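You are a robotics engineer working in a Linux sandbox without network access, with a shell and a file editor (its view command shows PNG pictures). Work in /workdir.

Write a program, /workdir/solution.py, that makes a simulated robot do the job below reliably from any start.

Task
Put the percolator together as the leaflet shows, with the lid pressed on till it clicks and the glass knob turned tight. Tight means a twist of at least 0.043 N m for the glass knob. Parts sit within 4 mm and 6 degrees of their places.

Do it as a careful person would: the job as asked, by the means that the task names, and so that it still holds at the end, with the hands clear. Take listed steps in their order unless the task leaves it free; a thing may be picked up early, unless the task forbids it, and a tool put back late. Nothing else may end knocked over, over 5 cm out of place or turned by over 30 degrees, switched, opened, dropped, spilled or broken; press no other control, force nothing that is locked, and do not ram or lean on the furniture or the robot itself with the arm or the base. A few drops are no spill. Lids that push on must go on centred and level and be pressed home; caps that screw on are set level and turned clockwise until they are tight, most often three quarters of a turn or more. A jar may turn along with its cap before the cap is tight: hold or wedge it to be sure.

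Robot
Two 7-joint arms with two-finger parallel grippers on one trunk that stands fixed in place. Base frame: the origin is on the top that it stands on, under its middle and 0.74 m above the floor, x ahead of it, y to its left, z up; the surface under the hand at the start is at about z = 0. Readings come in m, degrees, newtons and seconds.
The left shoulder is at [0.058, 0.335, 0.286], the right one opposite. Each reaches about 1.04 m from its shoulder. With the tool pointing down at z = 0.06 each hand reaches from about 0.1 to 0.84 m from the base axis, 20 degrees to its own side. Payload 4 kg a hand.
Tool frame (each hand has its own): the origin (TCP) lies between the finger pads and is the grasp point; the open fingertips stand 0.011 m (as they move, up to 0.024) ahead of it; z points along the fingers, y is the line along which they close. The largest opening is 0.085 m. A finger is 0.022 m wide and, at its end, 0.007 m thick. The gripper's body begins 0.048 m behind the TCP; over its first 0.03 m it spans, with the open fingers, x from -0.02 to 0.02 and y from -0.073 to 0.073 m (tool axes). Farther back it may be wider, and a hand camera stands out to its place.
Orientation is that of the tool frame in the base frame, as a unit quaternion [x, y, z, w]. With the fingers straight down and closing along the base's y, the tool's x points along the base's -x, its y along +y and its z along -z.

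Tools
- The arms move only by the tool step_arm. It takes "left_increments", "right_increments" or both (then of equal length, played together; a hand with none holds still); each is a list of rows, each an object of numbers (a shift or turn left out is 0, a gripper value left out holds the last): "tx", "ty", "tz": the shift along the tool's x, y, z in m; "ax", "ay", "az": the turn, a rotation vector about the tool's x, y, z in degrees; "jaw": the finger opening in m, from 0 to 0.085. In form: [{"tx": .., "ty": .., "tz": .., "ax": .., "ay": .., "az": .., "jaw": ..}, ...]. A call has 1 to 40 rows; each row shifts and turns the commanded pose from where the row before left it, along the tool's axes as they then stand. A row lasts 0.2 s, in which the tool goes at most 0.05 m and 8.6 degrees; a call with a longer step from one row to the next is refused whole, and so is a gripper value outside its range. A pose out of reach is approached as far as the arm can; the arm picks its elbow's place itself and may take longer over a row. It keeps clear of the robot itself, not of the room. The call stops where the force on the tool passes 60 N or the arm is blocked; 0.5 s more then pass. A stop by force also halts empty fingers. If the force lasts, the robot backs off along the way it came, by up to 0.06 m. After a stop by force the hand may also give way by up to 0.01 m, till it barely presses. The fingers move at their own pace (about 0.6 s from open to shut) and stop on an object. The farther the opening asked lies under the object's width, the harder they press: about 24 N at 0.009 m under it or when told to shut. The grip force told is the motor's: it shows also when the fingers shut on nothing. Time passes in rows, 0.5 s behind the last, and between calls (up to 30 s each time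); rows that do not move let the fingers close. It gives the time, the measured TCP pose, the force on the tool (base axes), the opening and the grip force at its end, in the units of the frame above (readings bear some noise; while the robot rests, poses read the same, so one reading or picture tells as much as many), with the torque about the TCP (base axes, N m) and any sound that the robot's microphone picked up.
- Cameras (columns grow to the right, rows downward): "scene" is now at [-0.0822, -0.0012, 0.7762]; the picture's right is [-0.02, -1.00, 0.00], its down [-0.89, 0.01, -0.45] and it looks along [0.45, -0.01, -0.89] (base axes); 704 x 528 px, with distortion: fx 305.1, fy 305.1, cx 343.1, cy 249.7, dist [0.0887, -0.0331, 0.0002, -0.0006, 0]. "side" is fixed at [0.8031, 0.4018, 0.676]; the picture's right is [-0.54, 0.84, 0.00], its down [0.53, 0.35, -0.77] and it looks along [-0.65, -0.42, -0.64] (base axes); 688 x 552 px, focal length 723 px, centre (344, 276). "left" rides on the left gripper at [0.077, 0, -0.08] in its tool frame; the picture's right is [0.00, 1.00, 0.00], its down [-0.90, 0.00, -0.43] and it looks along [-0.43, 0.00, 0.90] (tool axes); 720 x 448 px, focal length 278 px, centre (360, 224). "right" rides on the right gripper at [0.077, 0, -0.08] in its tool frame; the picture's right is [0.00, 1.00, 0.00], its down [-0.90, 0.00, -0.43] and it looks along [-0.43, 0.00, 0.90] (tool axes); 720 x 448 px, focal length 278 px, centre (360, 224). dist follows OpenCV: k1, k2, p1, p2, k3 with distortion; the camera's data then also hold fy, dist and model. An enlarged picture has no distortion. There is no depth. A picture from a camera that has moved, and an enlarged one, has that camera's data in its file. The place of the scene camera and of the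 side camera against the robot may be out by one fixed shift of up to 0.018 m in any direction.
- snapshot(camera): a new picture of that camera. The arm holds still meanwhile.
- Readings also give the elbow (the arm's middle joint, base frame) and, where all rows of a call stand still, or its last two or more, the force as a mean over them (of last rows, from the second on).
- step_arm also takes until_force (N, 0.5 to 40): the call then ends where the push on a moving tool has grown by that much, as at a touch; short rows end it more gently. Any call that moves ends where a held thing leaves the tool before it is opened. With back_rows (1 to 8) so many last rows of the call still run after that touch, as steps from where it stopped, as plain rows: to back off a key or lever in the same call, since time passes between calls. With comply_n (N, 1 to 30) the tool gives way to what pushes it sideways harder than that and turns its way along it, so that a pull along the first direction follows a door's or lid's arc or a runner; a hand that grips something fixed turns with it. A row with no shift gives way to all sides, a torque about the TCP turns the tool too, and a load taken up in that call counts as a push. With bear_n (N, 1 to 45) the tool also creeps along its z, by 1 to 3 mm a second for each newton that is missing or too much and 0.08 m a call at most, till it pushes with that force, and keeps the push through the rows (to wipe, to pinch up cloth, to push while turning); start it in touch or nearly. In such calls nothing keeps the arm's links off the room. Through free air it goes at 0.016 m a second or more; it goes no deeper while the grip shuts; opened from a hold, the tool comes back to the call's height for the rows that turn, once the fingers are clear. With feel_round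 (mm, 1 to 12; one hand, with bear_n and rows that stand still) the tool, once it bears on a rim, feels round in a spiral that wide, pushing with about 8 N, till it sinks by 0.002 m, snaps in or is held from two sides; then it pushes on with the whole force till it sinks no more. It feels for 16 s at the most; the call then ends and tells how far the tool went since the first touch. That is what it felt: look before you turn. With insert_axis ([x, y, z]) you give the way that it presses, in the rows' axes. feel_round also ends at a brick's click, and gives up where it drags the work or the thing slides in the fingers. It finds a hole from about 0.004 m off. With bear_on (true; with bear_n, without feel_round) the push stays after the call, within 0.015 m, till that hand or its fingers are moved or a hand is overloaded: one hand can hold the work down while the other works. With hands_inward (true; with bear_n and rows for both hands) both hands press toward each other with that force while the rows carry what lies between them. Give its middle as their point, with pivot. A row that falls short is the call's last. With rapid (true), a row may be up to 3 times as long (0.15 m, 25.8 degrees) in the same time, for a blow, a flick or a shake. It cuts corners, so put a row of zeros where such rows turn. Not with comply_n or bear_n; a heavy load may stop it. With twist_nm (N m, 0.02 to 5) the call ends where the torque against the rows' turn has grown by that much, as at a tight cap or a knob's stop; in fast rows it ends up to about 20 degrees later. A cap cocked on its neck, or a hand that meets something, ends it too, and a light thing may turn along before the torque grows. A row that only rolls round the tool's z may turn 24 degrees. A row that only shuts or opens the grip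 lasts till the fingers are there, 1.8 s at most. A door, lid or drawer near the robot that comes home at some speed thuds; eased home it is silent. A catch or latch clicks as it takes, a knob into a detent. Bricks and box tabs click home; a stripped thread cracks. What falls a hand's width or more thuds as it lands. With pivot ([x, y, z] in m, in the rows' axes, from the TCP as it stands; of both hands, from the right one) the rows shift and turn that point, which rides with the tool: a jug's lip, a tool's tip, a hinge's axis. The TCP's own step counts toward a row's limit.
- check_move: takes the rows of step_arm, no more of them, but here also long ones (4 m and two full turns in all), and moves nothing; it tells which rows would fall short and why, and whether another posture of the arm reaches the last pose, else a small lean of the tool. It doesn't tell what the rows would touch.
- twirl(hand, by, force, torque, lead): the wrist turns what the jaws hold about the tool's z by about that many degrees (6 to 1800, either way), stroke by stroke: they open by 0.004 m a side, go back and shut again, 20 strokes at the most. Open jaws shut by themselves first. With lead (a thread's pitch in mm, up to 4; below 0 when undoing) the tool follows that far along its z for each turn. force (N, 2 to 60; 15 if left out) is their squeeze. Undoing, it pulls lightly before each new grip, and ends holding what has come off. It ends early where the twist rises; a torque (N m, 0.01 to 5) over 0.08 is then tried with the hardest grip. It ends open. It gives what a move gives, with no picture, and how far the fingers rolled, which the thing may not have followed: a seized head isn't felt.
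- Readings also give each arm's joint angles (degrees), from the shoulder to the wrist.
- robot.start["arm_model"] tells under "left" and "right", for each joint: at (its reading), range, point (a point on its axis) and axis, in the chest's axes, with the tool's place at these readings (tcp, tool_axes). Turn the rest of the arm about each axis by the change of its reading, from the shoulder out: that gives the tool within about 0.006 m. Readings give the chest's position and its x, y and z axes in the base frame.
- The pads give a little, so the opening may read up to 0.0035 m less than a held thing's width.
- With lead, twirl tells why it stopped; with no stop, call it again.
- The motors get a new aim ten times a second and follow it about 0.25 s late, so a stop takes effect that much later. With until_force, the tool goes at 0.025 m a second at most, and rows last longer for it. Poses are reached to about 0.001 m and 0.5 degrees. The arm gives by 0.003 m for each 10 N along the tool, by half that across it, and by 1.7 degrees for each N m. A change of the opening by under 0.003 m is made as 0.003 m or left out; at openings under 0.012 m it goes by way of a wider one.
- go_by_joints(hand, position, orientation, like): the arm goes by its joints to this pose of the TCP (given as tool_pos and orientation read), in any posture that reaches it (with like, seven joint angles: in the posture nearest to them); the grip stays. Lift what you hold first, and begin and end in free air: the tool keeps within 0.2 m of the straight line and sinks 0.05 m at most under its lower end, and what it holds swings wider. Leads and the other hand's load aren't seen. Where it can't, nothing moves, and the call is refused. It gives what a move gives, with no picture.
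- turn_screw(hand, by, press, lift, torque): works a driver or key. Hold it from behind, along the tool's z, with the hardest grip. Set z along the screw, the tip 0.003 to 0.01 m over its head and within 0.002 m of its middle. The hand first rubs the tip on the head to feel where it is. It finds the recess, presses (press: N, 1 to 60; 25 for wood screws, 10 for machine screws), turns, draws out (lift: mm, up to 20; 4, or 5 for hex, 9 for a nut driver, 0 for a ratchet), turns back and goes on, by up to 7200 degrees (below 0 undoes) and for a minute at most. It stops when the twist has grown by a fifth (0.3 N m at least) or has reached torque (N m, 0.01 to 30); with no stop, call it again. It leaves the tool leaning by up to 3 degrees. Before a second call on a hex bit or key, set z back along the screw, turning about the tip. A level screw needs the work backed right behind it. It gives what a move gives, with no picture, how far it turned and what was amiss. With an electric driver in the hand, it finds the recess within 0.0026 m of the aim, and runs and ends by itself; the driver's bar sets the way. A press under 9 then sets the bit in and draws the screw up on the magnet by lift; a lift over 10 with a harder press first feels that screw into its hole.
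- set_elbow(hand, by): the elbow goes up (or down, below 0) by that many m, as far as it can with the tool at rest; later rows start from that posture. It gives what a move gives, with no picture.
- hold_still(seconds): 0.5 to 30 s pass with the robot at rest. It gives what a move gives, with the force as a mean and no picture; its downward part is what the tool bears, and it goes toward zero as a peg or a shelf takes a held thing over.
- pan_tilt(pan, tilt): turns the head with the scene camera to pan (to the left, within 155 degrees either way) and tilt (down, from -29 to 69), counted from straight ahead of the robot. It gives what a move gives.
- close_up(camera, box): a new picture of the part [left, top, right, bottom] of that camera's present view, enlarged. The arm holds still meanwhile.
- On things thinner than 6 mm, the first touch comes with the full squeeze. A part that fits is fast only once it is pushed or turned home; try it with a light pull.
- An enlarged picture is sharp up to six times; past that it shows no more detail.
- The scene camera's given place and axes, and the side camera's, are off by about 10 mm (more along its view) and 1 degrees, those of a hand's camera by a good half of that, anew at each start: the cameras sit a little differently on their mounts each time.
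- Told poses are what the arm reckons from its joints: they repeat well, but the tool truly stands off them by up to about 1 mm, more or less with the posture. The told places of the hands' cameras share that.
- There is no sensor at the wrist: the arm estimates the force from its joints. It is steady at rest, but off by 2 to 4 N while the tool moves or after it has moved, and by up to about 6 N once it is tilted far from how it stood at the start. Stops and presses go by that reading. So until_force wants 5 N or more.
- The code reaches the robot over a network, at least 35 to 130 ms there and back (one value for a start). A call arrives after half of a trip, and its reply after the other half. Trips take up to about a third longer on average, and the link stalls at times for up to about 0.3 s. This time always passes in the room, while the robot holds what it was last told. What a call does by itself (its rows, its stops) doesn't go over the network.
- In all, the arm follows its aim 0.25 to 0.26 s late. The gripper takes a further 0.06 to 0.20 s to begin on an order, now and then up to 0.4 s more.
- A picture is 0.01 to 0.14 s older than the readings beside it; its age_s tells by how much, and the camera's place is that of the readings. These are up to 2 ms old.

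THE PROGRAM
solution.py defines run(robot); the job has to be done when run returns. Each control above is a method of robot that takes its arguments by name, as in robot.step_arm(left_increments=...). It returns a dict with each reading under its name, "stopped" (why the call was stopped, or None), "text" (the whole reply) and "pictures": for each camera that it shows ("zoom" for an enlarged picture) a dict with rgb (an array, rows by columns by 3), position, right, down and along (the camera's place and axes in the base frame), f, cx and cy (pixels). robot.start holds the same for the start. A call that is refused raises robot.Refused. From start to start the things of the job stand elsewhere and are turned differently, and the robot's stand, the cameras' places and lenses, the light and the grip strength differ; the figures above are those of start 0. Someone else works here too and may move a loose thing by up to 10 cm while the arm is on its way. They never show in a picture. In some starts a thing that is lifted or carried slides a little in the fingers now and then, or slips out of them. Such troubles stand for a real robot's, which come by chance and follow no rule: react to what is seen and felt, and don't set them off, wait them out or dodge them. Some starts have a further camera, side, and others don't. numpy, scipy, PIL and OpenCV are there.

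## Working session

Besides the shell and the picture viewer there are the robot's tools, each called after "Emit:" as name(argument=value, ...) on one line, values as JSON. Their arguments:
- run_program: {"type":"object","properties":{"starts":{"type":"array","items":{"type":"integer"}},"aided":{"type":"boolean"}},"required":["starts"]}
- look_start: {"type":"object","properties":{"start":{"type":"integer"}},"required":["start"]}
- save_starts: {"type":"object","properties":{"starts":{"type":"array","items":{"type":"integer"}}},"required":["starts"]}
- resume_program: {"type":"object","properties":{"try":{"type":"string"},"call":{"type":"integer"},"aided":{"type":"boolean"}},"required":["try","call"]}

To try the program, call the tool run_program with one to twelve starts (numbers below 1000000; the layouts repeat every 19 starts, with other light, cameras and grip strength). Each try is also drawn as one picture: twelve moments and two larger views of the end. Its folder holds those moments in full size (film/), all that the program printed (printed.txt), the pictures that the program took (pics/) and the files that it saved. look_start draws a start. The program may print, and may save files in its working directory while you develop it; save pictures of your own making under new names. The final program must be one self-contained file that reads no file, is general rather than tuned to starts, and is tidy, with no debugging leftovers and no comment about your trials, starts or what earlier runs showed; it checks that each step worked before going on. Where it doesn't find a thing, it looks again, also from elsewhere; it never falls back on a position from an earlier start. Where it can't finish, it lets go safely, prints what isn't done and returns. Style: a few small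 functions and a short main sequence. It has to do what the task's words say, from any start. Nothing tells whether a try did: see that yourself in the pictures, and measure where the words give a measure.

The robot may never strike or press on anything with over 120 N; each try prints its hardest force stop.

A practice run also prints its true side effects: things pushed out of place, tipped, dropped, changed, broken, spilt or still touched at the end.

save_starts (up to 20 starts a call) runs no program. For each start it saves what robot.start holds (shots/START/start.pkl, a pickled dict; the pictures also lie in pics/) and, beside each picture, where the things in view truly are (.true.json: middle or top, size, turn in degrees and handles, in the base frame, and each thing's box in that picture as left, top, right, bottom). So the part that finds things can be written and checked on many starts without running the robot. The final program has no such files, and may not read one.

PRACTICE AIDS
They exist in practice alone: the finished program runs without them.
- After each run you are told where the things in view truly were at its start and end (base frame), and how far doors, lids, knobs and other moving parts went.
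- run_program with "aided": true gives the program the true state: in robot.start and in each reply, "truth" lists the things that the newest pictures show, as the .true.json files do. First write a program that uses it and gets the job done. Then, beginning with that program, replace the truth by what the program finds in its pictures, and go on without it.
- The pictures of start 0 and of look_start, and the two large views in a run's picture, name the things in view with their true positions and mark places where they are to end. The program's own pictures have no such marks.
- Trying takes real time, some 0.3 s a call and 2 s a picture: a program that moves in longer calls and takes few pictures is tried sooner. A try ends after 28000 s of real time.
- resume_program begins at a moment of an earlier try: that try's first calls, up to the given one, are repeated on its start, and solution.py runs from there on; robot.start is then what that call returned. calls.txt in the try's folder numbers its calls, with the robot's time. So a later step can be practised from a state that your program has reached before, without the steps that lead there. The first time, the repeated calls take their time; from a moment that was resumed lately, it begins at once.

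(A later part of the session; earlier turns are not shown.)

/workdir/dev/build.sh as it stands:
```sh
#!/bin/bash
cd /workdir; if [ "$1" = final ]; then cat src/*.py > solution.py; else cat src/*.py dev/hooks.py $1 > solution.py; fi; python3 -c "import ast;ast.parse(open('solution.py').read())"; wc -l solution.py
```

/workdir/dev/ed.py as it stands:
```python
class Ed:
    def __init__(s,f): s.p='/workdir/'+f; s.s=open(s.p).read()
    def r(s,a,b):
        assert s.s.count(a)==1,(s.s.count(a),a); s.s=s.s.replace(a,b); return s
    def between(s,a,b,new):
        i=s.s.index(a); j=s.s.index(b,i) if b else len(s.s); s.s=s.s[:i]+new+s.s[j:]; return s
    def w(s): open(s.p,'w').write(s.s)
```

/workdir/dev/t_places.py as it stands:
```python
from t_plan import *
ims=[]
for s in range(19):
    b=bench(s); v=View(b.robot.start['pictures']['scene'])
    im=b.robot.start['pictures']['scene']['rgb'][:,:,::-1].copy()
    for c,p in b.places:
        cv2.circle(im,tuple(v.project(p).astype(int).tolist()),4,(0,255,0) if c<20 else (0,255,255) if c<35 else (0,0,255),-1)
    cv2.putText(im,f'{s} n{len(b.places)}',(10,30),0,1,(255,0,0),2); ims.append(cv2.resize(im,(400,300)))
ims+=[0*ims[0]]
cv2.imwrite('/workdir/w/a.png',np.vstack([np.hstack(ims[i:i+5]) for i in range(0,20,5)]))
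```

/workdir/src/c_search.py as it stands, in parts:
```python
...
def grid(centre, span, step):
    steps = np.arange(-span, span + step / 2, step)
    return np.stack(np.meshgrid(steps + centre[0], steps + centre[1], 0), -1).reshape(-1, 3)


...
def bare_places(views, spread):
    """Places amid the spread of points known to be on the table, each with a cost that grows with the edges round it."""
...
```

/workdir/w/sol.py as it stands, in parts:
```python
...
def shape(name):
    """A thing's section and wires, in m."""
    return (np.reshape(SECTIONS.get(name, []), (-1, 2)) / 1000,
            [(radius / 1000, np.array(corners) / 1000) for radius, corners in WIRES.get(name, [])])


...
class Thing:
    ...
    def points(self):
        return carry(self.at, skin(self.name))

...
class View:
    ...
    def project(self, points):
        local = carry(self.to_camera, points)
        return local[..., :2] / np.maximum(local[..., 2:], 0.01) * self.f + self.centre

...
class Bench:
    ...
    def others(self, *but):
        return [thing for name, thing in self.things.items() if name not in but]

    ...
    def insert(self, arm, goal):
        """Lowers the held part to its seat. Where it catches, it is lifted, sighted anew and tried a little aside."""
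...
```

View /workdir/w/a.png

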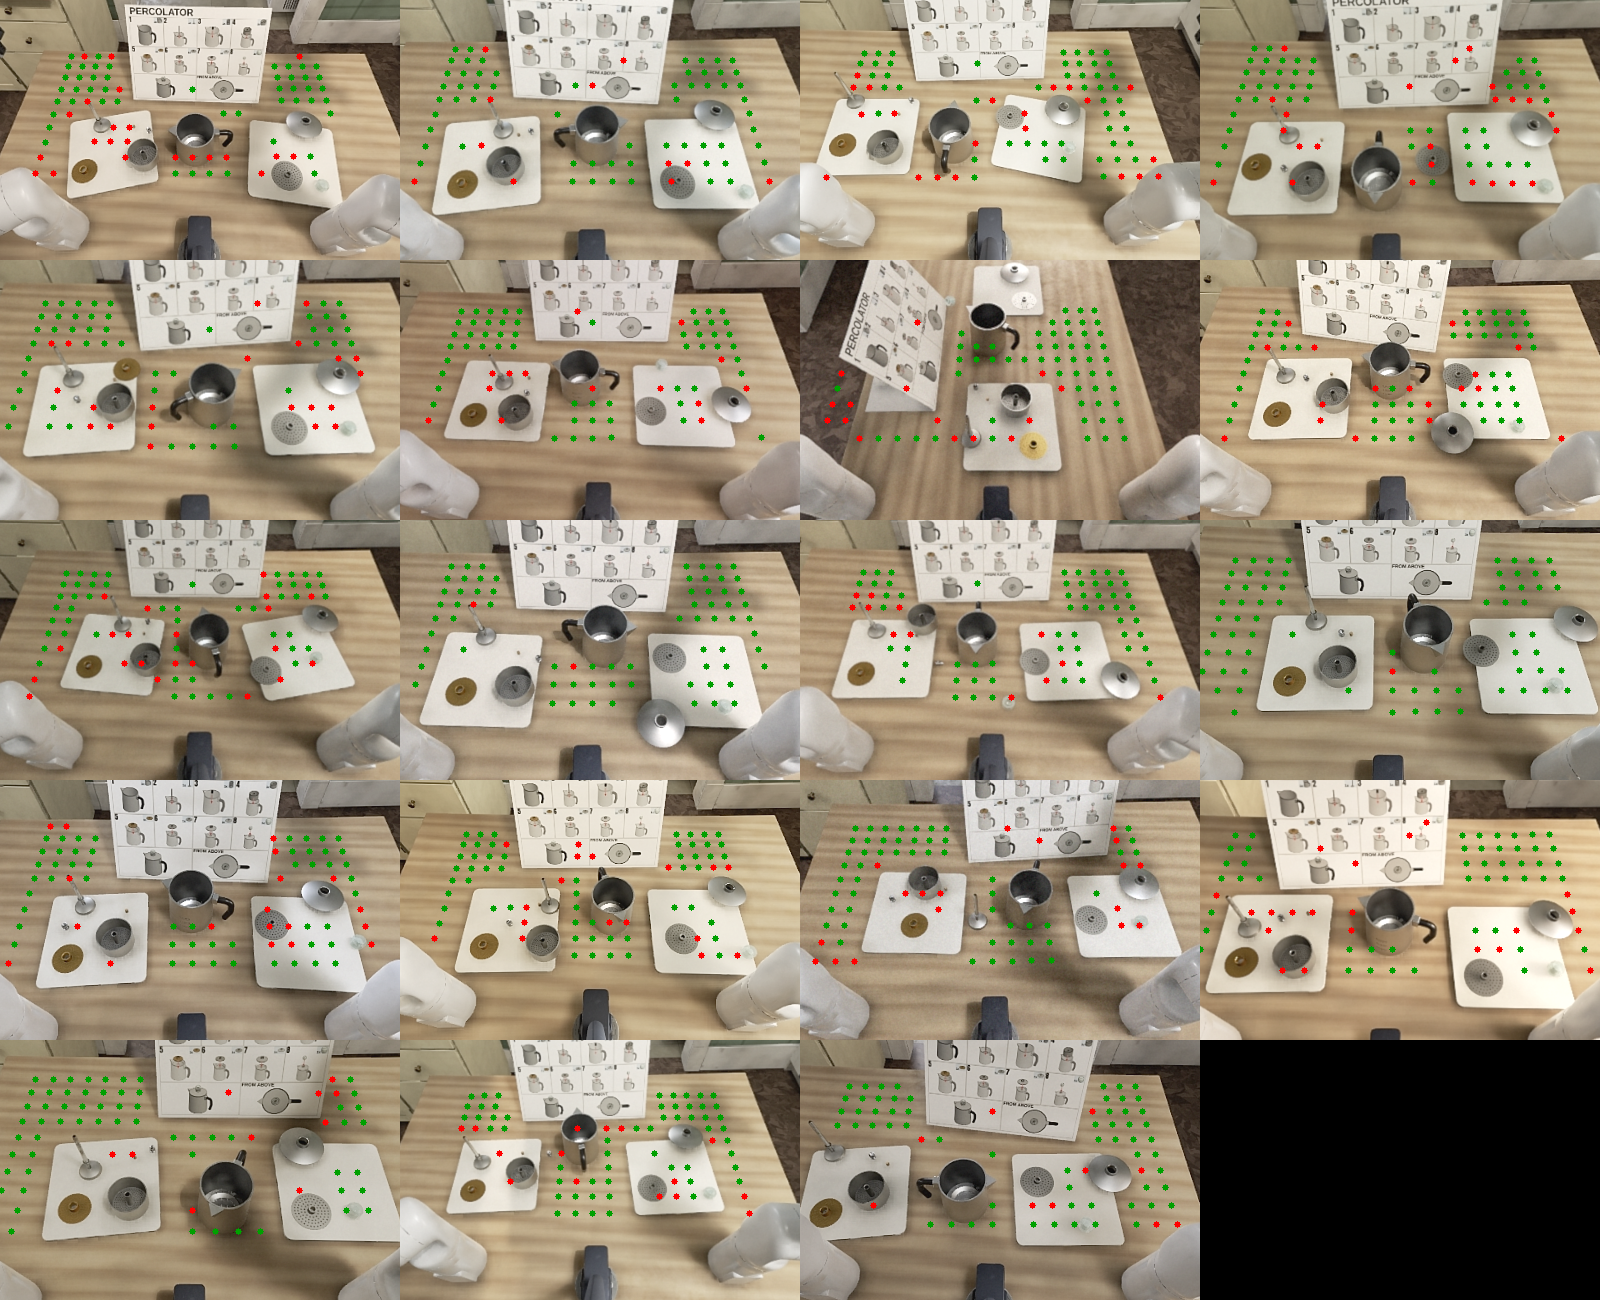

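```bash
cd /workdir && python3 - <<'E'
import sys; sys.path.insert(0,'/workdir/dev')
from ed import Ed
Ed('dev/t_plan.py').r("'rb'))[1:]])","'rb'))[1:]],np.vstack([a.shoulder for a in b.arms]+[t.points() for t in b.others()]))").w()
Ed('src/c_search.py').r("place[:2], True) > -0.03]","place[:2], True) > -0.02]").w()
E
export OMP_NUM_THREADS=1 OPENBLAS_NUM_THREADS=1; cd dev; python3 t_places.py
```

```text
(no output)
```

View /workdir/w/a.png

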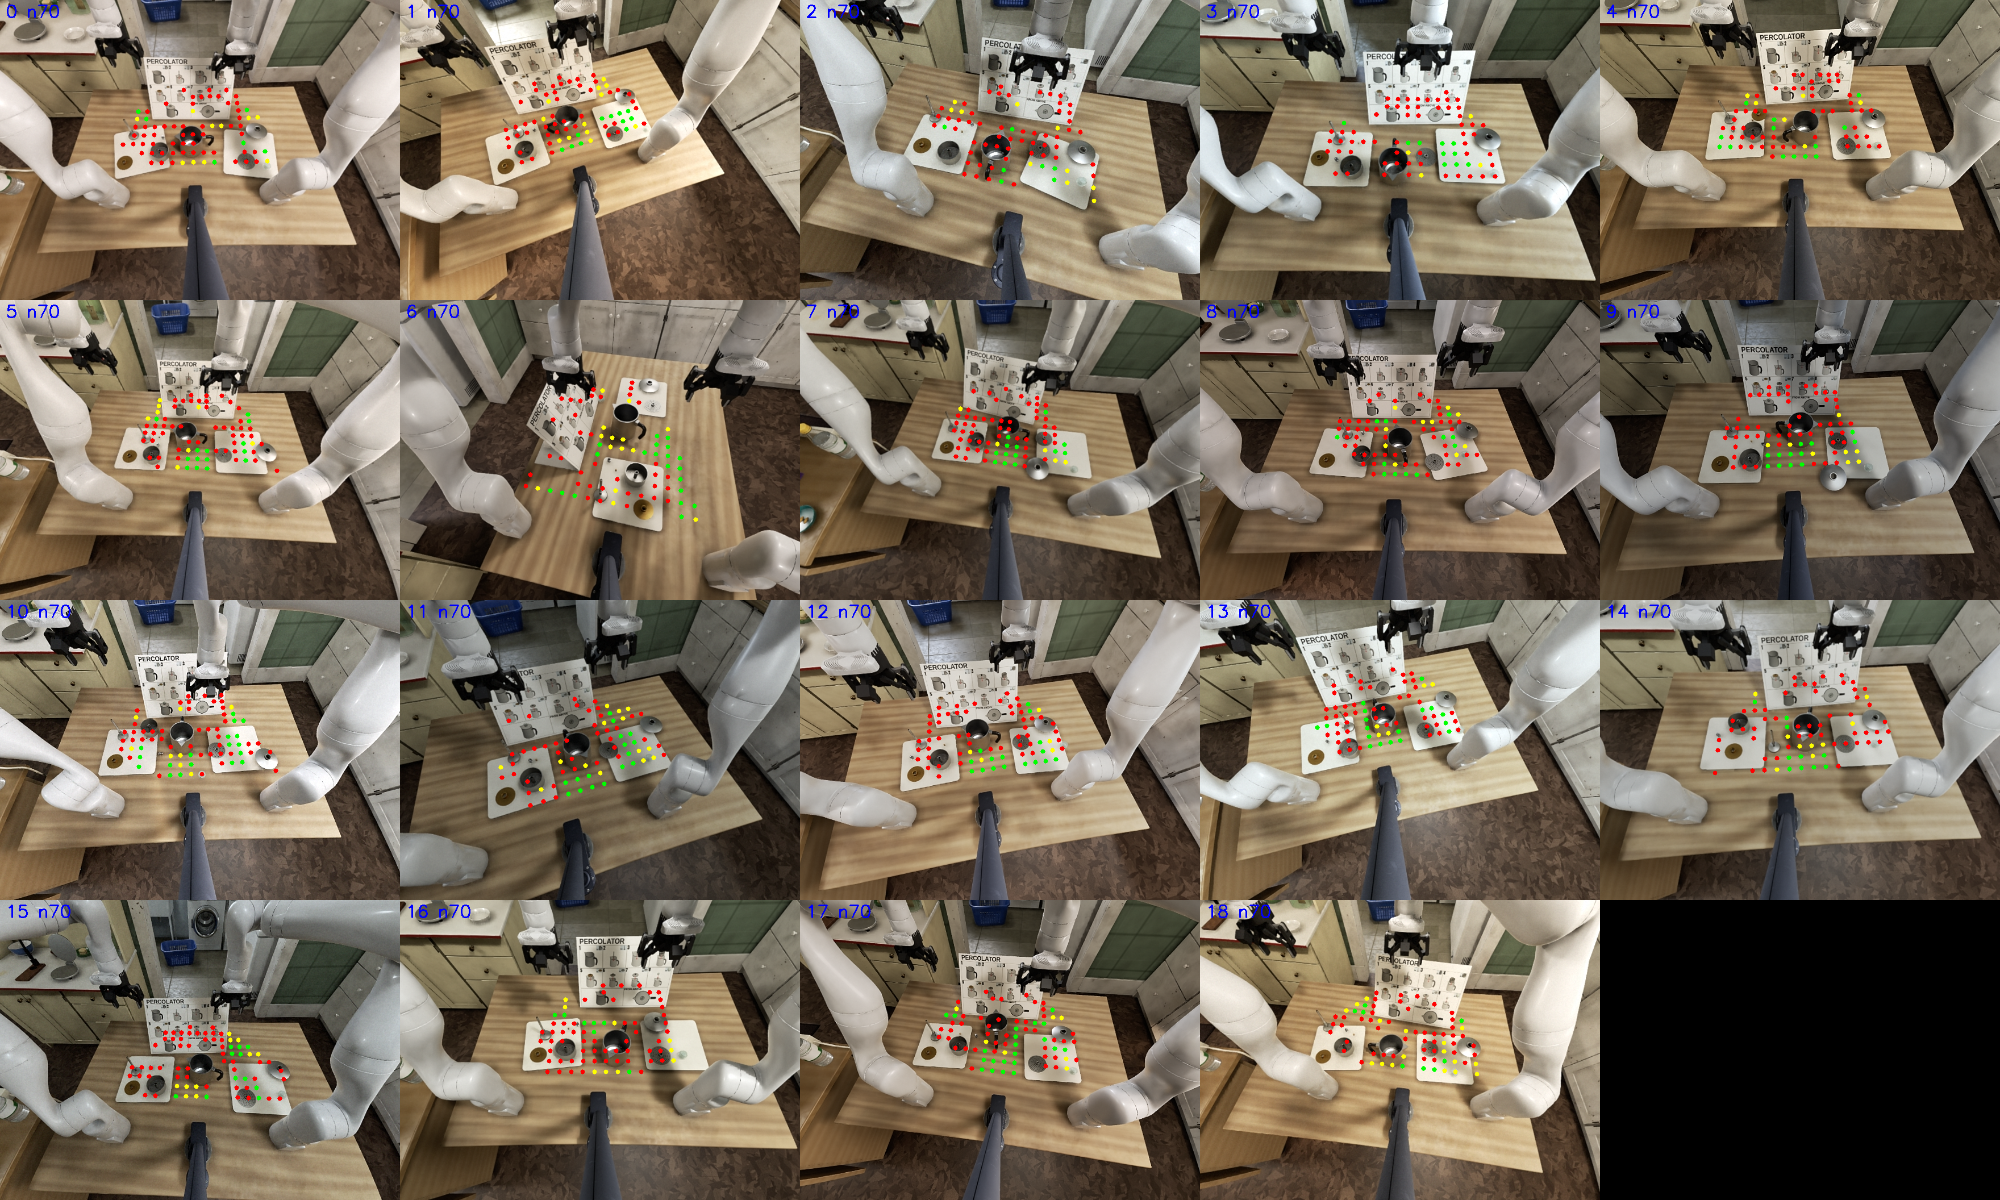

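```bash
cd /workdir && python3 - <<'E'
import sys; sys.path.insert(0,'/workdir/dev')
from ed import Ed
Ed('src/c_search.py').between('def bare_places','def refit','''def bare_places(views, spread):
    """Places on the table, each with a cost that grows with the edges round it and outside the table's known spread."""
    def cost(place):
        view = min(views, key=lambda view: norm(view.project(place) - np.array(view.open.shape[::-1]) / 2))
        field = cv2.remap(view.field(2)[0], np.float32(view.project(grid(place, 0.04, 0.002))[None]), None, cv2.INTER_LINEAR)
        outside = max(0, -cv2.pointPolygonTest(hull, place[:2], True))
        return np.percentile(norm(field, axis=2), 98) ** .5 * (400 + 8000 * outside) + 200 * outside

    hull = cv2.convexHull(np.float32(spread)[:, :2].copy())
    return [(price, place) for place in grid((0.65, 0), 0.45, 0.05) if (price := cost(place)) < 45]


''').w()
Ed('src/f_task.py').r("""        self.places = bare_places(views)
""","").r("""                self.things[name] = found
        if wanted not in""","""                self.things[name] = found
        self.spread += [thing.points() for thing in self.others()]
        self.places = bare_places(views, np.vstack(self.spread))
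        if wanted not in""").r("""        self.places = []  # where a part could be set down
""","""        self.spread = [arm.shoulder for arm in self.arms]  # points that are known to lie over the table
        self.places = []  # where a part could be set down
""").w()
E
export OMP_NUM_THREADS=1 OPENBLAS_NUM_THREADS=1; cd dev; python3 t_places.py
```

```text
(no output)
```

View /workdir/w/a.png

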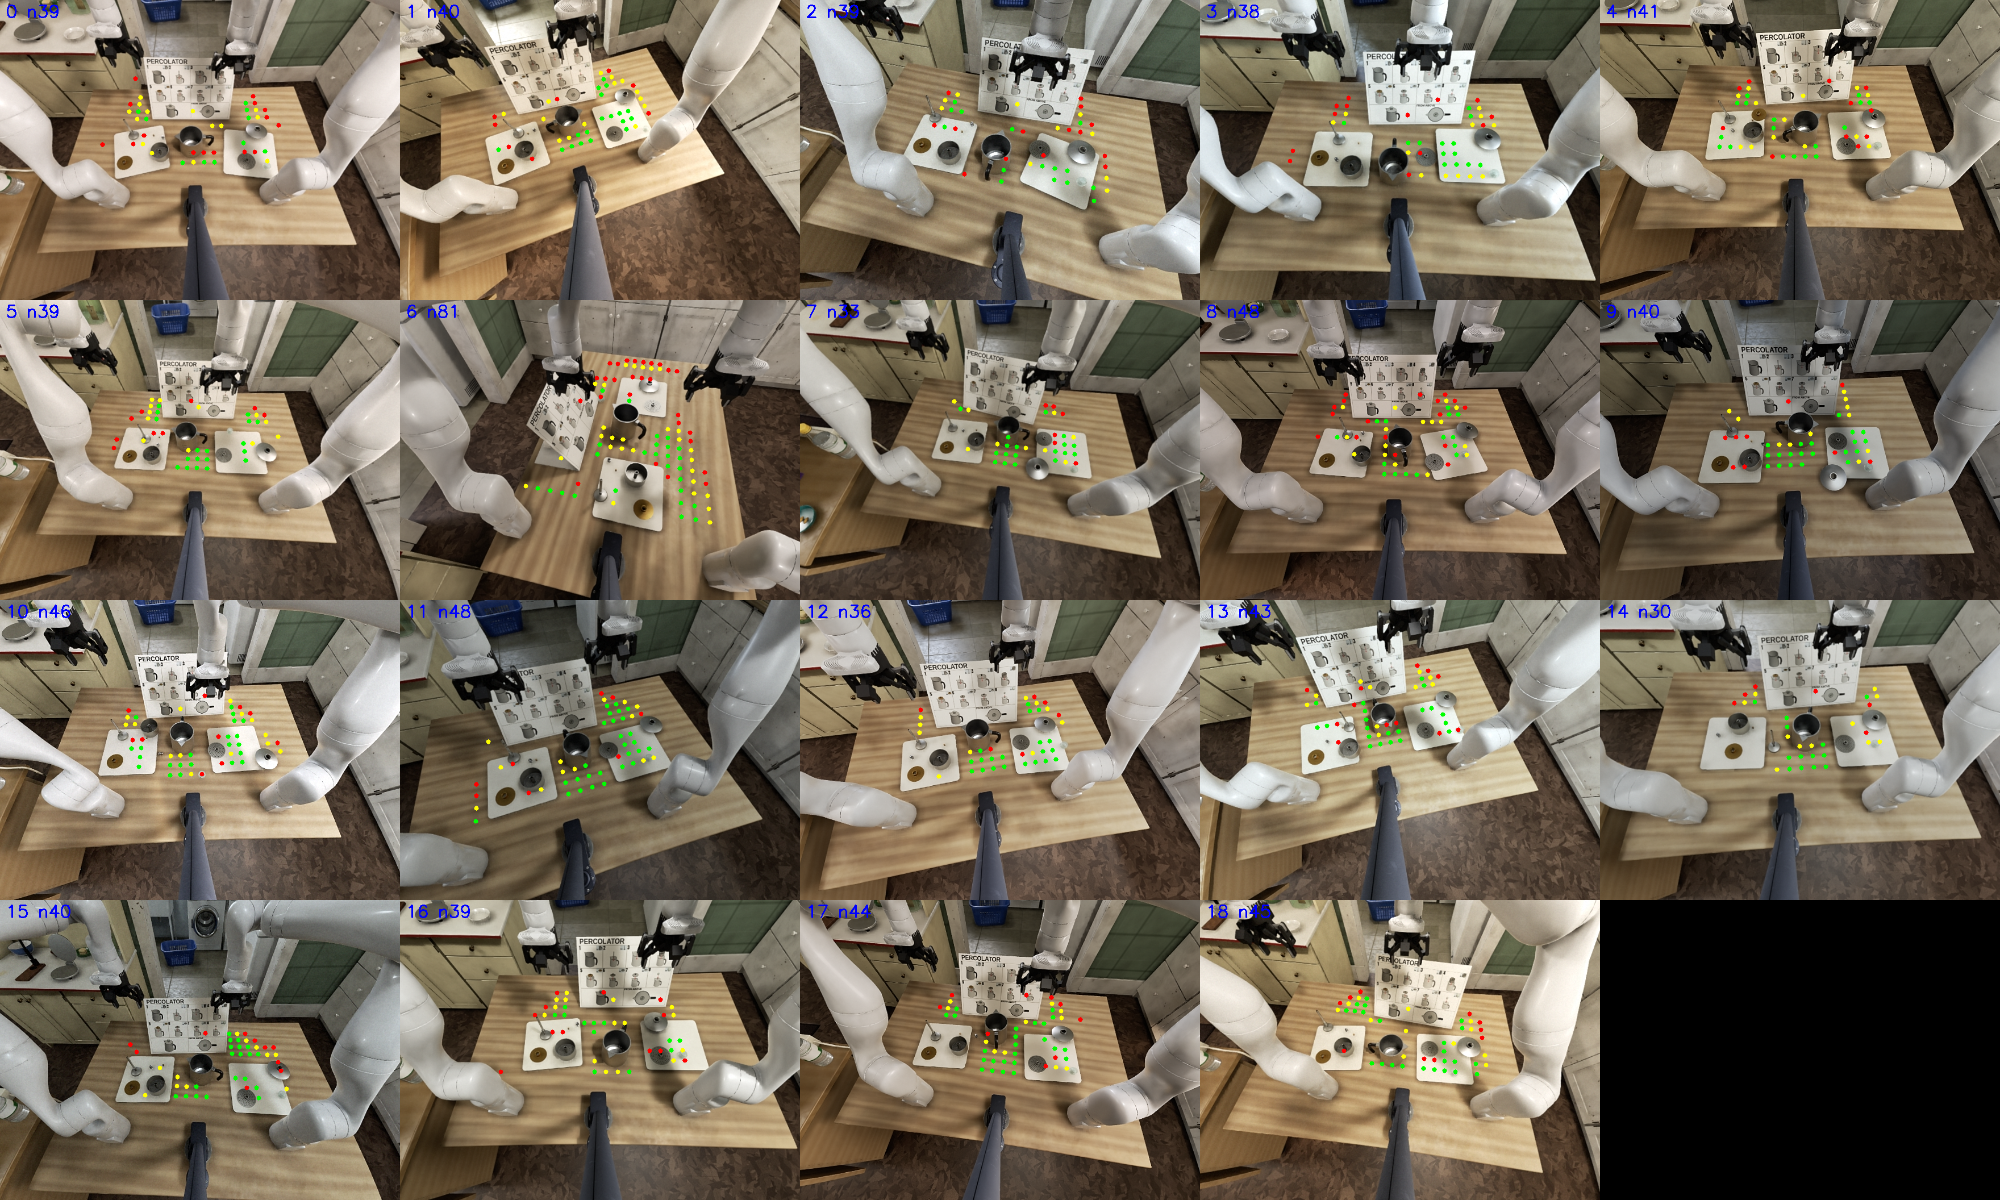

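```bash
cd /workdir && python3 - <<'E'
import sys; sys.path.insert(0,'/workdir/dev')
from ed import Ed
Ed('src/c_search.py').r("    return [(price, place) for place in grid((0.65, 0), 0.45, 0.05) if (price := cost(place)) < 45]","    places = [(cost(place), place) for place in grid((0.65, 0), 0.45, 0.05)]\n    return [(price + 30 * norm(place - [0.35, 0, 0]), place) for price, place in places if price < 45]").w()
E
export OMP_NUM_THREADS=1 OPENBLAS_NUM_THREADS=1; cd dev; python3 t_plan.py "range(19)"; cd ..; dev/build.sh
```

```text
 0 |ste l 0,-0 d0 |spr l 15,-0 d28 |bas l -30,-0 d0 |fil r 120,10 d24 |spr l -75,10 d-0 |lid r 0,-10 d0 |kno l 30,-20 d0 4s
 1 |ste l -15,-0 d-0 |spr l 15,-0 d28 |bas r 75,-0 d0 |fil r -45,-10 d28 |spr l -75,10 d0 |lid r 0,-8 d0 |kno r -15,-30 d-0 4s
 2 |ste l 15,-0 d0 |spr l -15,-0 d28 |bas r 120,0 d0 |fil l 15,-10 d28 |spr l -45,-0 d0 |lid r 15,-0 d0 |kno l -75,-0 d0 5s
 3 |ste l -15,-0 d0 |spr r 60,-0 d28 |bas r 75,-0 d0 |fil l -0,-20 d26 |spr r 45,-0 d0 |lid r -15,-0 d0 |kno r -15,-30 d0 6s
 4 |ste l 0,-0 d0 |spr l 45,-0 d28 |bas l -30,-0 d0 |fil l -30,-0 d28 |spr l -75,-0 d0 |lid r 0,-0 d-0 |kno r -0,-20 d0 5s
 5 |ste l -15,-0 d0 |spr l -15,-0 d28 |bas r 75,-0 d0 |fil l -0,-20 d26 |spr r 30,-0 d0 |lid r 0,-8 d0 |kno r 30,-0 d0 8s
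 6 |ste l -60,-0 d0 |spr l -45,-0 d28 |bas r 45,-0 d0 |fil r 60,-0 d28 |spr r 15,-0 d0 |lid r 15,30 d0 |kno r 80,62 ->t90 [30. 30.] [ 0.56 -0.19  0.02] |kno r 30,50 d-0 8s
 7 |ste l 0,-0 d-0 |spr l 15,-0 d28 |bas l -15,-0 d0 |fil r 150,0 d28 |spr r 15,-0 d0 |lid l -75,-2 d0 |kno l -120,10 d-0 5s
 8 |ste l -15,-0 d-0 |spr l -30,-0 d28 |bas l -45,-0 d0 |fil l -0,-10 d28 |spr l -75,-0 d0 |lid r 0,-7 d0 |kno r -0,-10 d-0 6s
 9 |ste l -15,-0 d0 |spr l -15,-0 d28 |bas r 75,-0 d0 |fil r 105,10 d24 |spr r 30,-0 d0 |lid l -75,-2 d0 |kno l 30,-20 d0 6s
10 |ste l 0,-0 d0 |spr r 90,-20 ->t0 [90. 70.] [ 0.4  -0.25  0.  ] |spr r 15,0 d28 |bas l -15,-0 d0 |fil l -0,-20 d26 |spr r 45,-0 d0 |lid r -0,-18 d-0 |kno r 135,50 ->t90 [ 30. -40.] [ 0.26 -0.19  0.02] |kno r 30,-40 ->t90 [ 30. -40.] [ 0.36 -0.19  0.02] |kno l -150,-20 ->t0 [-90.  70.] [0.3  0.25 0.  ] |kno l -19,-10 d-0 26s
11 |ste l -30,-0 d0 |spr l -30,-0 d28 |bas r 60,-0 d0 |fil r 75,-0 d28 |spr r -60,-0 d0 |lid r -15,-6 d0 |kno r -15,-20 d0 7s
12 |ste l -15,-0 d0 |spr l -0,-10 d34 |bas r 75,-0 d0 |fil r 90,10 d24 |spr r 30,-0 d0 |lid r 0,-9 d-0 |kno r -15,-20 d0 4s
13 |ste l -45,-0 d-0 |spr r 45,-0 d28 |bas r 75,-0 d0 |fil r -30,-10 d28 |spr l -75,-0 d0 |lid r 0,-7 d-0 |kno r -15,-30 d0 5s
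14 |ste r 60,-0 d0 |spr l -45,-0 d28 |bas l -30,-0 d0 |fil r 75,-0 d28 |spr r 15,-10 d0 |lid r -15,-0 d0 |kno r -15,-10 d0 6s
15 |ste l 0,-0 d-0 |spr l -15,-0 d28 |bas r 75,-0 d0 |fil l -0,-20 d26 |spr l -75,10 d0 |lid r -15,-8 d0 |kno r -15,-20 d0 4s
16 |ste l -15,-0 d-0 |spr l -30,-0 d28 |bas l -45,-0 d0 |fil r 75,-0 d28 |spr l -75,-0 d0 |lid r 15,-0 d0 |kno r -0,-20 d0 6s
17 |ste l 0,-0 d0 |spr l 105,0 d28 |bas l -30,-0 d0 |fil l 15,-20 d26 |spr l -75,-0 d0 |lid r 0,-8 d0 |kno r -0,-20 d-0 9s
18 |ste l 15,-0 d-0 |spr l 0,-0 d28 |bas r 135,0 d0 |fil l 15,-20 d26 |spr r 45,-0 d0 |lid r 15,-0 d0 |kno l -75,10 d-0 4s
1350 solution.py
```

Emit:
run_program(starts=[0,1,10,5,8,9,11,12], aided=true)

```text
start 0: the program ran to its end; ended at 576 s after 397 calls; force stops 0; side effects: none; picture: runs/022_start0/film.png
truly, at the start (base frame, m): percolator pot middle [0.288, -0.004, 0.065], turned -88.0 degrees; pump stem middle [0.361, 0.308, 0.079], turned 107.0 degrees; basket spring middle [0.343, 0.158, 0.017], turned -4.0 degrees; coffee basket middle [0.252, 0.161, 0.033], turned -68.0 degrees; filter disc middle [0.213, 0.329, 0.016], turned -110.0 degrees; spreader plate middle [0.209, -0.249, 0.015], turned -178.0 degrees; percolator lid middle [0.375, -0.327, 0.022], turned -155.0 degrees; glass knob middle [0.178, -0.333, 0.024], turned -97.0 degrees; percolator leaflet middle [0.558, 0.012, 0.133], turned -91.0 degrees; percolator lid board middle [0.256, -0.272, 0.004], turned -97.0 degrees; percolator parts board middle [0.28, 0.262, 0.01], turned -78.0 degrees
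truly, at the end (base frame, m): percolator pot middle [0.283, -0.006, 0.065], turned -105.0 degrees; pump stem middle [0.289, 0.01, 0.075], turned 38.0 degrees; basket spring middle [0.289, 0.011, 0.057], turned -104.0 degrees; coffee basket middle [0.289, 0.01, 0.091], turned -74.0 degrees; filter disc middle [0.289, 0.01, 0.078], turned -177.0 degrees; spreader plate middle [0.289, 0.01, 0.123], turned -176.0 degrees; percolator lid middle [0.288, 0.01, 0.135], turned -116.0 degrees; glass knob middle [0.288, 0.01, 0.157], turned 156.0 degrees; water bottle middle [0.1, 0.71, 0.167], turned 90.0 degrees; percolator lid board middle [0.256, -0.272, 0.004], turned -97.0 degrees; percolator parts board middle [0.28, 0.262, 0.01], turned -78.0 degrees
the fingers missed the filter
the knob is not sure to be tight
the knob is not sure to be tight
The percolator is together.

start 1: the program ran to its end; ended at 550 s after 366 calls; force stops 0; side effects: none; picture: runs/022_start1/film.png
truly, at the start (base frame, m): percolator pot middle [0.302, 0.001, 0.065], turned 96.0 degrees; pump stem middle [0.352, 0.235, 0.079], turned -72.0 degrees; basket spring middle [0.345, 0.159, 0.017], turned -21.0 degrees; coffee basket middle [0.24, 0.208, 0.033], turned 169.0 degrees; filter disc middle [0.206, 0.314, 0.016], turned -85.0 degrees; spreader plate middle [0.202, -0.215, 0.015], turned -90.0 degrees; percolator lid middle [0.394, -0.346, 0.02], turned 81.0 degrees; glass knob middle [0.172, -0.367, 0.024], turned -169.0 degrees; percolator leaflet middle [0.546, 0.006, 0.133], turned -94.0 degrees; percolator parts board middle [0.266, 0.257, 0.01], turned -85.0 degrees; percolator lid board middle [0.26, -0.275, 0.004], turned -90.0 degrees
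truly, at the end (base frame, m): percolator pot middle [0.305, 0.003, 0.065], turned 78.0 degrees; pump stem middle [0.302, -0.012, 0.075], turned -135.0 degrees; basket spring middle [0.303, -0.013, 0.057], turned -109.0 degrees; coffee basket middle [0.303, -0.013, 0.091], turned 67.0 degrees; filter disc middle [0.303, -0.012, 0.078], turned 61.0 degrees; spreader plate middle [0.302, -0.012, 0.123], turned -81.0 degrees; percolator lid middle [0.302, -0.013, 0.135], turned 118.0 degrees; glass knob middle [0.302, -0.013, 0.157], turned -116.0 degrees; percolator lid board middle [0.26, -0.275, 0.004], turned -90.0 degrees; water bottle middle [0.1, 0.71, 0.167], turned 90.0 degrees; percolator parts board middle [0.266, 0.257, 0.01], turned -85.0 degrees
the fingers missed the basket
The percolator is together.

start 10: the program ran to its end; ended at 1236 s after 695 calls; force stops 0; side effects: none; picture: runs/022_start10/film.png
truly, at the start (base frame, m): percolator pot middle [0.351, 0.041, 0.065], turned -1.0 degrees; pump stem middle [0.39, 0.343, 0.079], turned -77.0 degrees; basket spring middle [0.288, 0.15, 0.007], turned -177.0 degrees; coffee basket middle [0.418, 0.207, 0.033], turned -149.0 degrees; filter disc middle [0.255, 0.357, 0.016], turned -90.0 degrees; spreader plate middle [0.296, -0.123, 0.015], turned -148.0 degrees; percolator lid middle [0.243, -0.352, 0.021], turned -161.0 degrees; glass knob middle [0.171, -0.044, 0.016], turned 82.0 degrees; percolator leaflet middle [0.609, 0.03, 0.133], turned -88.0 degrees; percolator lid board middle [0.309, -0.214, 0.004], turned -87.0 degrees; percolator parts board middle [0.31, 0.295, 0.01], turned -90.0 degrees
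truly, at the end (base frame, m): percolator pot middle [0.35, 0.041, 0.065], turned -1.0 degrees; pump stem middle [0.333, 0.041, 0.075], turned -112.0 degrees; basket spring middle [0.333, 0.041, 0.057], turned -81.0 degrees; coffee basket middle [0.333, 0.04, 0.091], turned -129.0 degrees; filter disc middle [0.333, 0.04, 0.078], turned -126.0 degrees; spreader plate middle [0.334, 0.04, 0.123], turned -150.0 degrees; percolator lid middle [0.333, 0.041, 0.135], turned -78.0 degrees; glass knob middle [0.388, 0.387, 0.025], turned -60.0 degrees; percolator parts board middle [0.31, 0.295, 0.01], turned -90.0 degrees; percolator lid board middle [0.309, -0.214, 0.004], turned -87.0 degrees
the spring has moved
the knob is not where it was seen
the knob is nowhere to be seen
the knob is not where it was seen
the knob is nowhere to be seen
the knob is not where it was seen
the knob is not where it was seen
the knob is nowhere to be seen
the fingers missed the knob
Not done: put in the knob, turn the knob tight

start 5: the program ran to its end; ended at 634 s after 337 calls; force stops 0; side effects: none; picture: runs/022_start5/film.png
truly, at the start (base frame, m): percolator pot middle [0.349, 0.035, 0.065], turned -97.0 degrees; pump stem middle [0.366, 0.277, 0.079], turned 76.0 degrees; basket spring middle [0.33, 0.205, 0.017], turned -44.0 degrees; coffee basket middle [0.261, 0.22, 0.033], turned -92.0 degrees; filter disc middle [0.265, 0.342, 0.016], turned -92.0 degrees; spreader plate middle [0.283, -0.142, 0.015], turned 50.0 degrees; percolator lid middle [0.305, -0.361, 0.021], turned 132.0 degrees; glass knob middle [0.424, -0.183, 0.024], turned -169.0 degrees; percolator leaflet middle [0.622, -0.005, 0.133], turned -90.0 degrees; percolator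 parts board middle [0.318, 0.279, 0.01], turned -92.0 degrees; percolator lid board middle [0.31, -0.225, 0.004], turned -90.0 degrees
truly, at the end (base frame, m): percolator pot middle [0.349, 0.035, 0.065], turned -97.0 degrees; pump stem middle [0.352, 0.052, 0.075], turned 49.0 degrees; basket spring middle [0.322, 0.206, 0.015], turned -50.0 degrees; coffee basket middle [0.261, 0.221, 0.033], turned -92.0 degrees; filter disc middle [0.265, 0.342, 0.016], turned -92.0 degrees; spreader plate middle [0.283, -0.142, 0.015], turned 50.0 degrees; percolator lid middle [0.305, -0.361, 0.021], turned 132.0 degrees; glass knob middle [0.424, -0.183, 0.024], turned -169.0 degrees; percolator parts board middle [0.318, 0.279, 0.01], turned -92.0 degrees; percolator lid board middle [0.31, -0.225, 0.004], turned -90.0 degrees
the spring left the fingers
the spring is not where it was seen
the spring is not where it was seen
the spring is nowhere to be seen
the spring is not where it was seen
the spring is not where it was seen
the spring is nowhere to be seen
the spring is not where it was seen
Not done: put in the spring, put in the basket, put in the filter, put in the spreader, put in the lid, press the lid home, put in the knob, turn the knob tight

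start 8: the program ran to its end; ended at 508 s after 353 calls; force stops 0; side effects: none; picture: runs/022_start8/film.png
truly, at the start (base frame, m): percolator pot middle [0.305, -0.03, 0.065], turned -166.0 degrees; pump stem middle [0.41, 0.235, 0.079], turned 137.0 degrees; basket spring middle [0.418, 0.158, 0.017], turned -102.0 degrees; coffee basket middle [0.281, 0.145, 0.033], turned 94.0 degrees; filter disc middle [0.271, 0.31, 0.016], turned -96.0 degrees; spreader plate middle [0.263, -0.186, 0.015], turned -7.0 degrees; percolator lid middle [0.438, -0.37, 0.02], turned 93.0 degrees; glass knob middle [0.296, -0.326, 0.024], turned 99.0 degrees; percolator parts board middle [0.32, 0.243, 0.01], turned -96.0 degrees; percolator leaflet middle [0.621, 0.014, 0.133], turned -90.0 degrees; percolator lid board middle [0.32, -0.275, 0.004], turned -79.0 degrees
truly, at the end (base frame, m): percolator pot middle [0.306, -0.021, 0.065], turned 178.0 degrees; pump stem middle [0.322, -0.022, 0.075], turned 75.0 degrees; basket spring middle [0.323, -0.022, 0.057], turned -88.0 degrees; coffee basket middle [0.322, -0.022, 0.091], turned 117.0 degrees; filter disc middle [0.323, -0.022, 0.078], turned -104.0 degrees; spreader plate middle [0.323, -0.022, 0.123], turned 16.0 degrees; percolator lid middle [0.323, -0.021, 0.135], turned 119.0 degrees; glass knob middle [0.323, -0.021, 0.157], turned 143.0 degrees; percolator lid board middle [0.32, -0.275, 0.004], turned -79.0 degrees; percolator parts board middle [0.32, 0.243, 0.01], turned -96.0 degrees
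the lid is not seen in its place
the lid is not seen in its place
The percolator is together.

start 9: the program ran to its end; ended at 497 s after 344 calls; force stops 0; side effects: none; picture: runs/022_start9/film.png
truly, at the start (base frame, m): percolator pot middle [0.343, -0.025, 0.065], turned 81.0 degrees; pump stem middle [0.374, 0.269, 0.079], turned 127.0 degrees; basket spring middle [0.305, 0.125, 0.017], turned -16.0 degrees; coffee basket middle [0.224, 0.17, 0.033], turned -135.0 degrees; filter disc middle [0.223, 0.302, 0.016], turned 148.0 degrees; spreader plate middle [0.31, -0.21, 0.015], turned -9.0 degrees; percolator lid middle [0.143, -0.166, 0.019], turned 147.0 degrees; glass knob middle [0.176, -0.314, 0.024], turned 114.0 degrees; percolator leaflet middle [0.559, -0.012, 0.133], turned -92.0 degrees; percolator parts board middle [0.263, 0.251, 0.01], turned -93.0 degrees; percolator lid board middle [0.257, -0.281, 0.004], turned -92.0 degrees
truly, at the end (base frame, m): percolator pot middle [0.349, -0.027, 0.065], turned 65.0 degrees; pump stem middle [0.342, -0.043, 0.075], turned 69.0 degrees; basket spring middle [0.342, -0.042, 0.057], turned -102.0 degrees; coffee basket middle [0.341, -0.043, 0.091], turned -156.0 degrees; filter disc middle [0.341, -0.043, 0.078], turned 97.0 degrees; spreader plate middle [0.342, -0.043, 0.123], turned 7.0 degrees; percolator lid middle [0.341, -0.043, 0.135], turned 153.0 degrees; glass knob middle [0.341, -0.043, 0.157], turned 7.0 degrees; percolator lid board middle [0.257, -0.281, 0.004], turned -92.0 degrees; water bottle middle [0.1, 0.71, 0.167], turned 90.0 degrees; percolator parts board middle [0.263, 0.251, 0.01], turned -93.0 degrees
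The percolator is together.

start 11: the program ran to its end; ended at 621 s after 403 calls; force stops 0; side effects: none; picture: runs/022_start11/film.png
truly, at the start (base frame, m): percolator pot middle [0.35, -0.075, 0.065], turned 19.0 degrees; pump stem middle [0.411, 0.182, 0.079], turned 94.0 degrees; basket spring middle [0.375, 0.116, 0.017], turned -112.0 degrees; coffee basket middle [0.278, 0.114, 0.033], turned -146.0 degrees; filter disc middle [0.253, 0.223, 0.016], turned -89.0 degrees; spreader plate middle [0.337, -0.218, 0.015], turned 92.0 degrees; percolator lid middle [0.416, -0.459, 0.019], turned -146.0 degrees; glass knob middle [0.246, -0.366, 0.024], turned 163.0 degrees; percolator leaflet middle [0.584, -0.001, 0.133], turned -89.0 degrees; percolator parts board middle [0.309, 0.162, 0.01], turned -89.0 degrees; percolator lid board middle [0.309, -0.327, 0.004], turned -89.0 degrees
truly, at the end (base frame, m): percolator pot middle [0.351, -0.078, 0.065], turned 4.0 degrees; pump stem middle [0.335, -0.078, 0.075], turned 44.0 degrees; basket spring middle [0.335, -0.078, 0.057], turned -4.0 degrees; coffee basket middle [0.336, -0.078, 0.091], turned 158.0 degrees; filter disc middle [0.335, -0.079, 0.078], turned -134.0 degrees; spreader plate middle [0.336, -0.078, 0.123], turned 168.0 degrees; percolator lid middle [0.334, -0.078, 0.136], turned -118.0 degrees; glass knob middle [0.334, -0.078, 0.158], turned -169.0 degrees; percolator lid board middle [0.309, -0.327, 0.004], turned -89.0 degrees
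the spring left the fingers
The percolator is together.

start 12: the program ran to its end; ended at 539 s after 352 calls; force stops 0; side effects: none; picture: runs/022_start12/film.png
truly, at the start (base frame, m): percolator pot middle [0.339, -0.017, 0.065], turned -107.0 degrees; pump stem middle [0.367, 0.277, 0.079], turned -97.0 degrees; basket spring middle [0.305, 0.314, 0.017], turned 2.0 degrees; coffee basket middle [0.264, 0.181, 0.033], turned -100.0 degrees; filter disc middle [0.225, 0.295, 0.016], turned -88.0 degrees; spreader plate middle [0.308, -0.206, 0.015], turned -100.0 degrees; percolator lid middle [0.391, -0.35, 0.021], turned -28.0 degrees; glass knob middle [0.253, -0.4, 0.024], turned 98.0 degrees; percolator leaflet middle [0.545, -0.009, 0.133], turned -93.0 degrees; percolator parts board middle [0.282, 0.235, 0.01], turned -88.0 degrees; percolator lid board middle [0.266, -0.281, 0.004], turned -93.0 degrees
truly, at the end (base frame, m): percolator pot middle [0.329, 0.006, 0.065], turned 168.0 degrees; pump stem middle [0.347, 0.002, 0.075], turned 129.0 degrees; basket spring middle [0.347, 0.002, 0.057], turned -167.0 degrees; coffee basket middle [0.347, 0.001, 0.091], turned 168.0 degrees; filter disc middle [0.347, 0.001, 0.078], turned 147.0 degrees; spreader plate middle [0.347, 0.002, 0.123], turned -154.0 degrees; percolator lid middle [0.345, 0.003, 0.136], turned -53.0 degrees; glass knob middle [0.345, 0.003, 0.158], turned 82.0 degrees; percolator lid board middle [0.266, -0.281, 0.004], turned -93.0 degrees; water bottle middle [0.1, 0.71, 0.167], turned 90.0 degrees; percolator parts board middle [0.282, 0.235, 0.01], turned -88.0 degrees
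The percolator is together.
```

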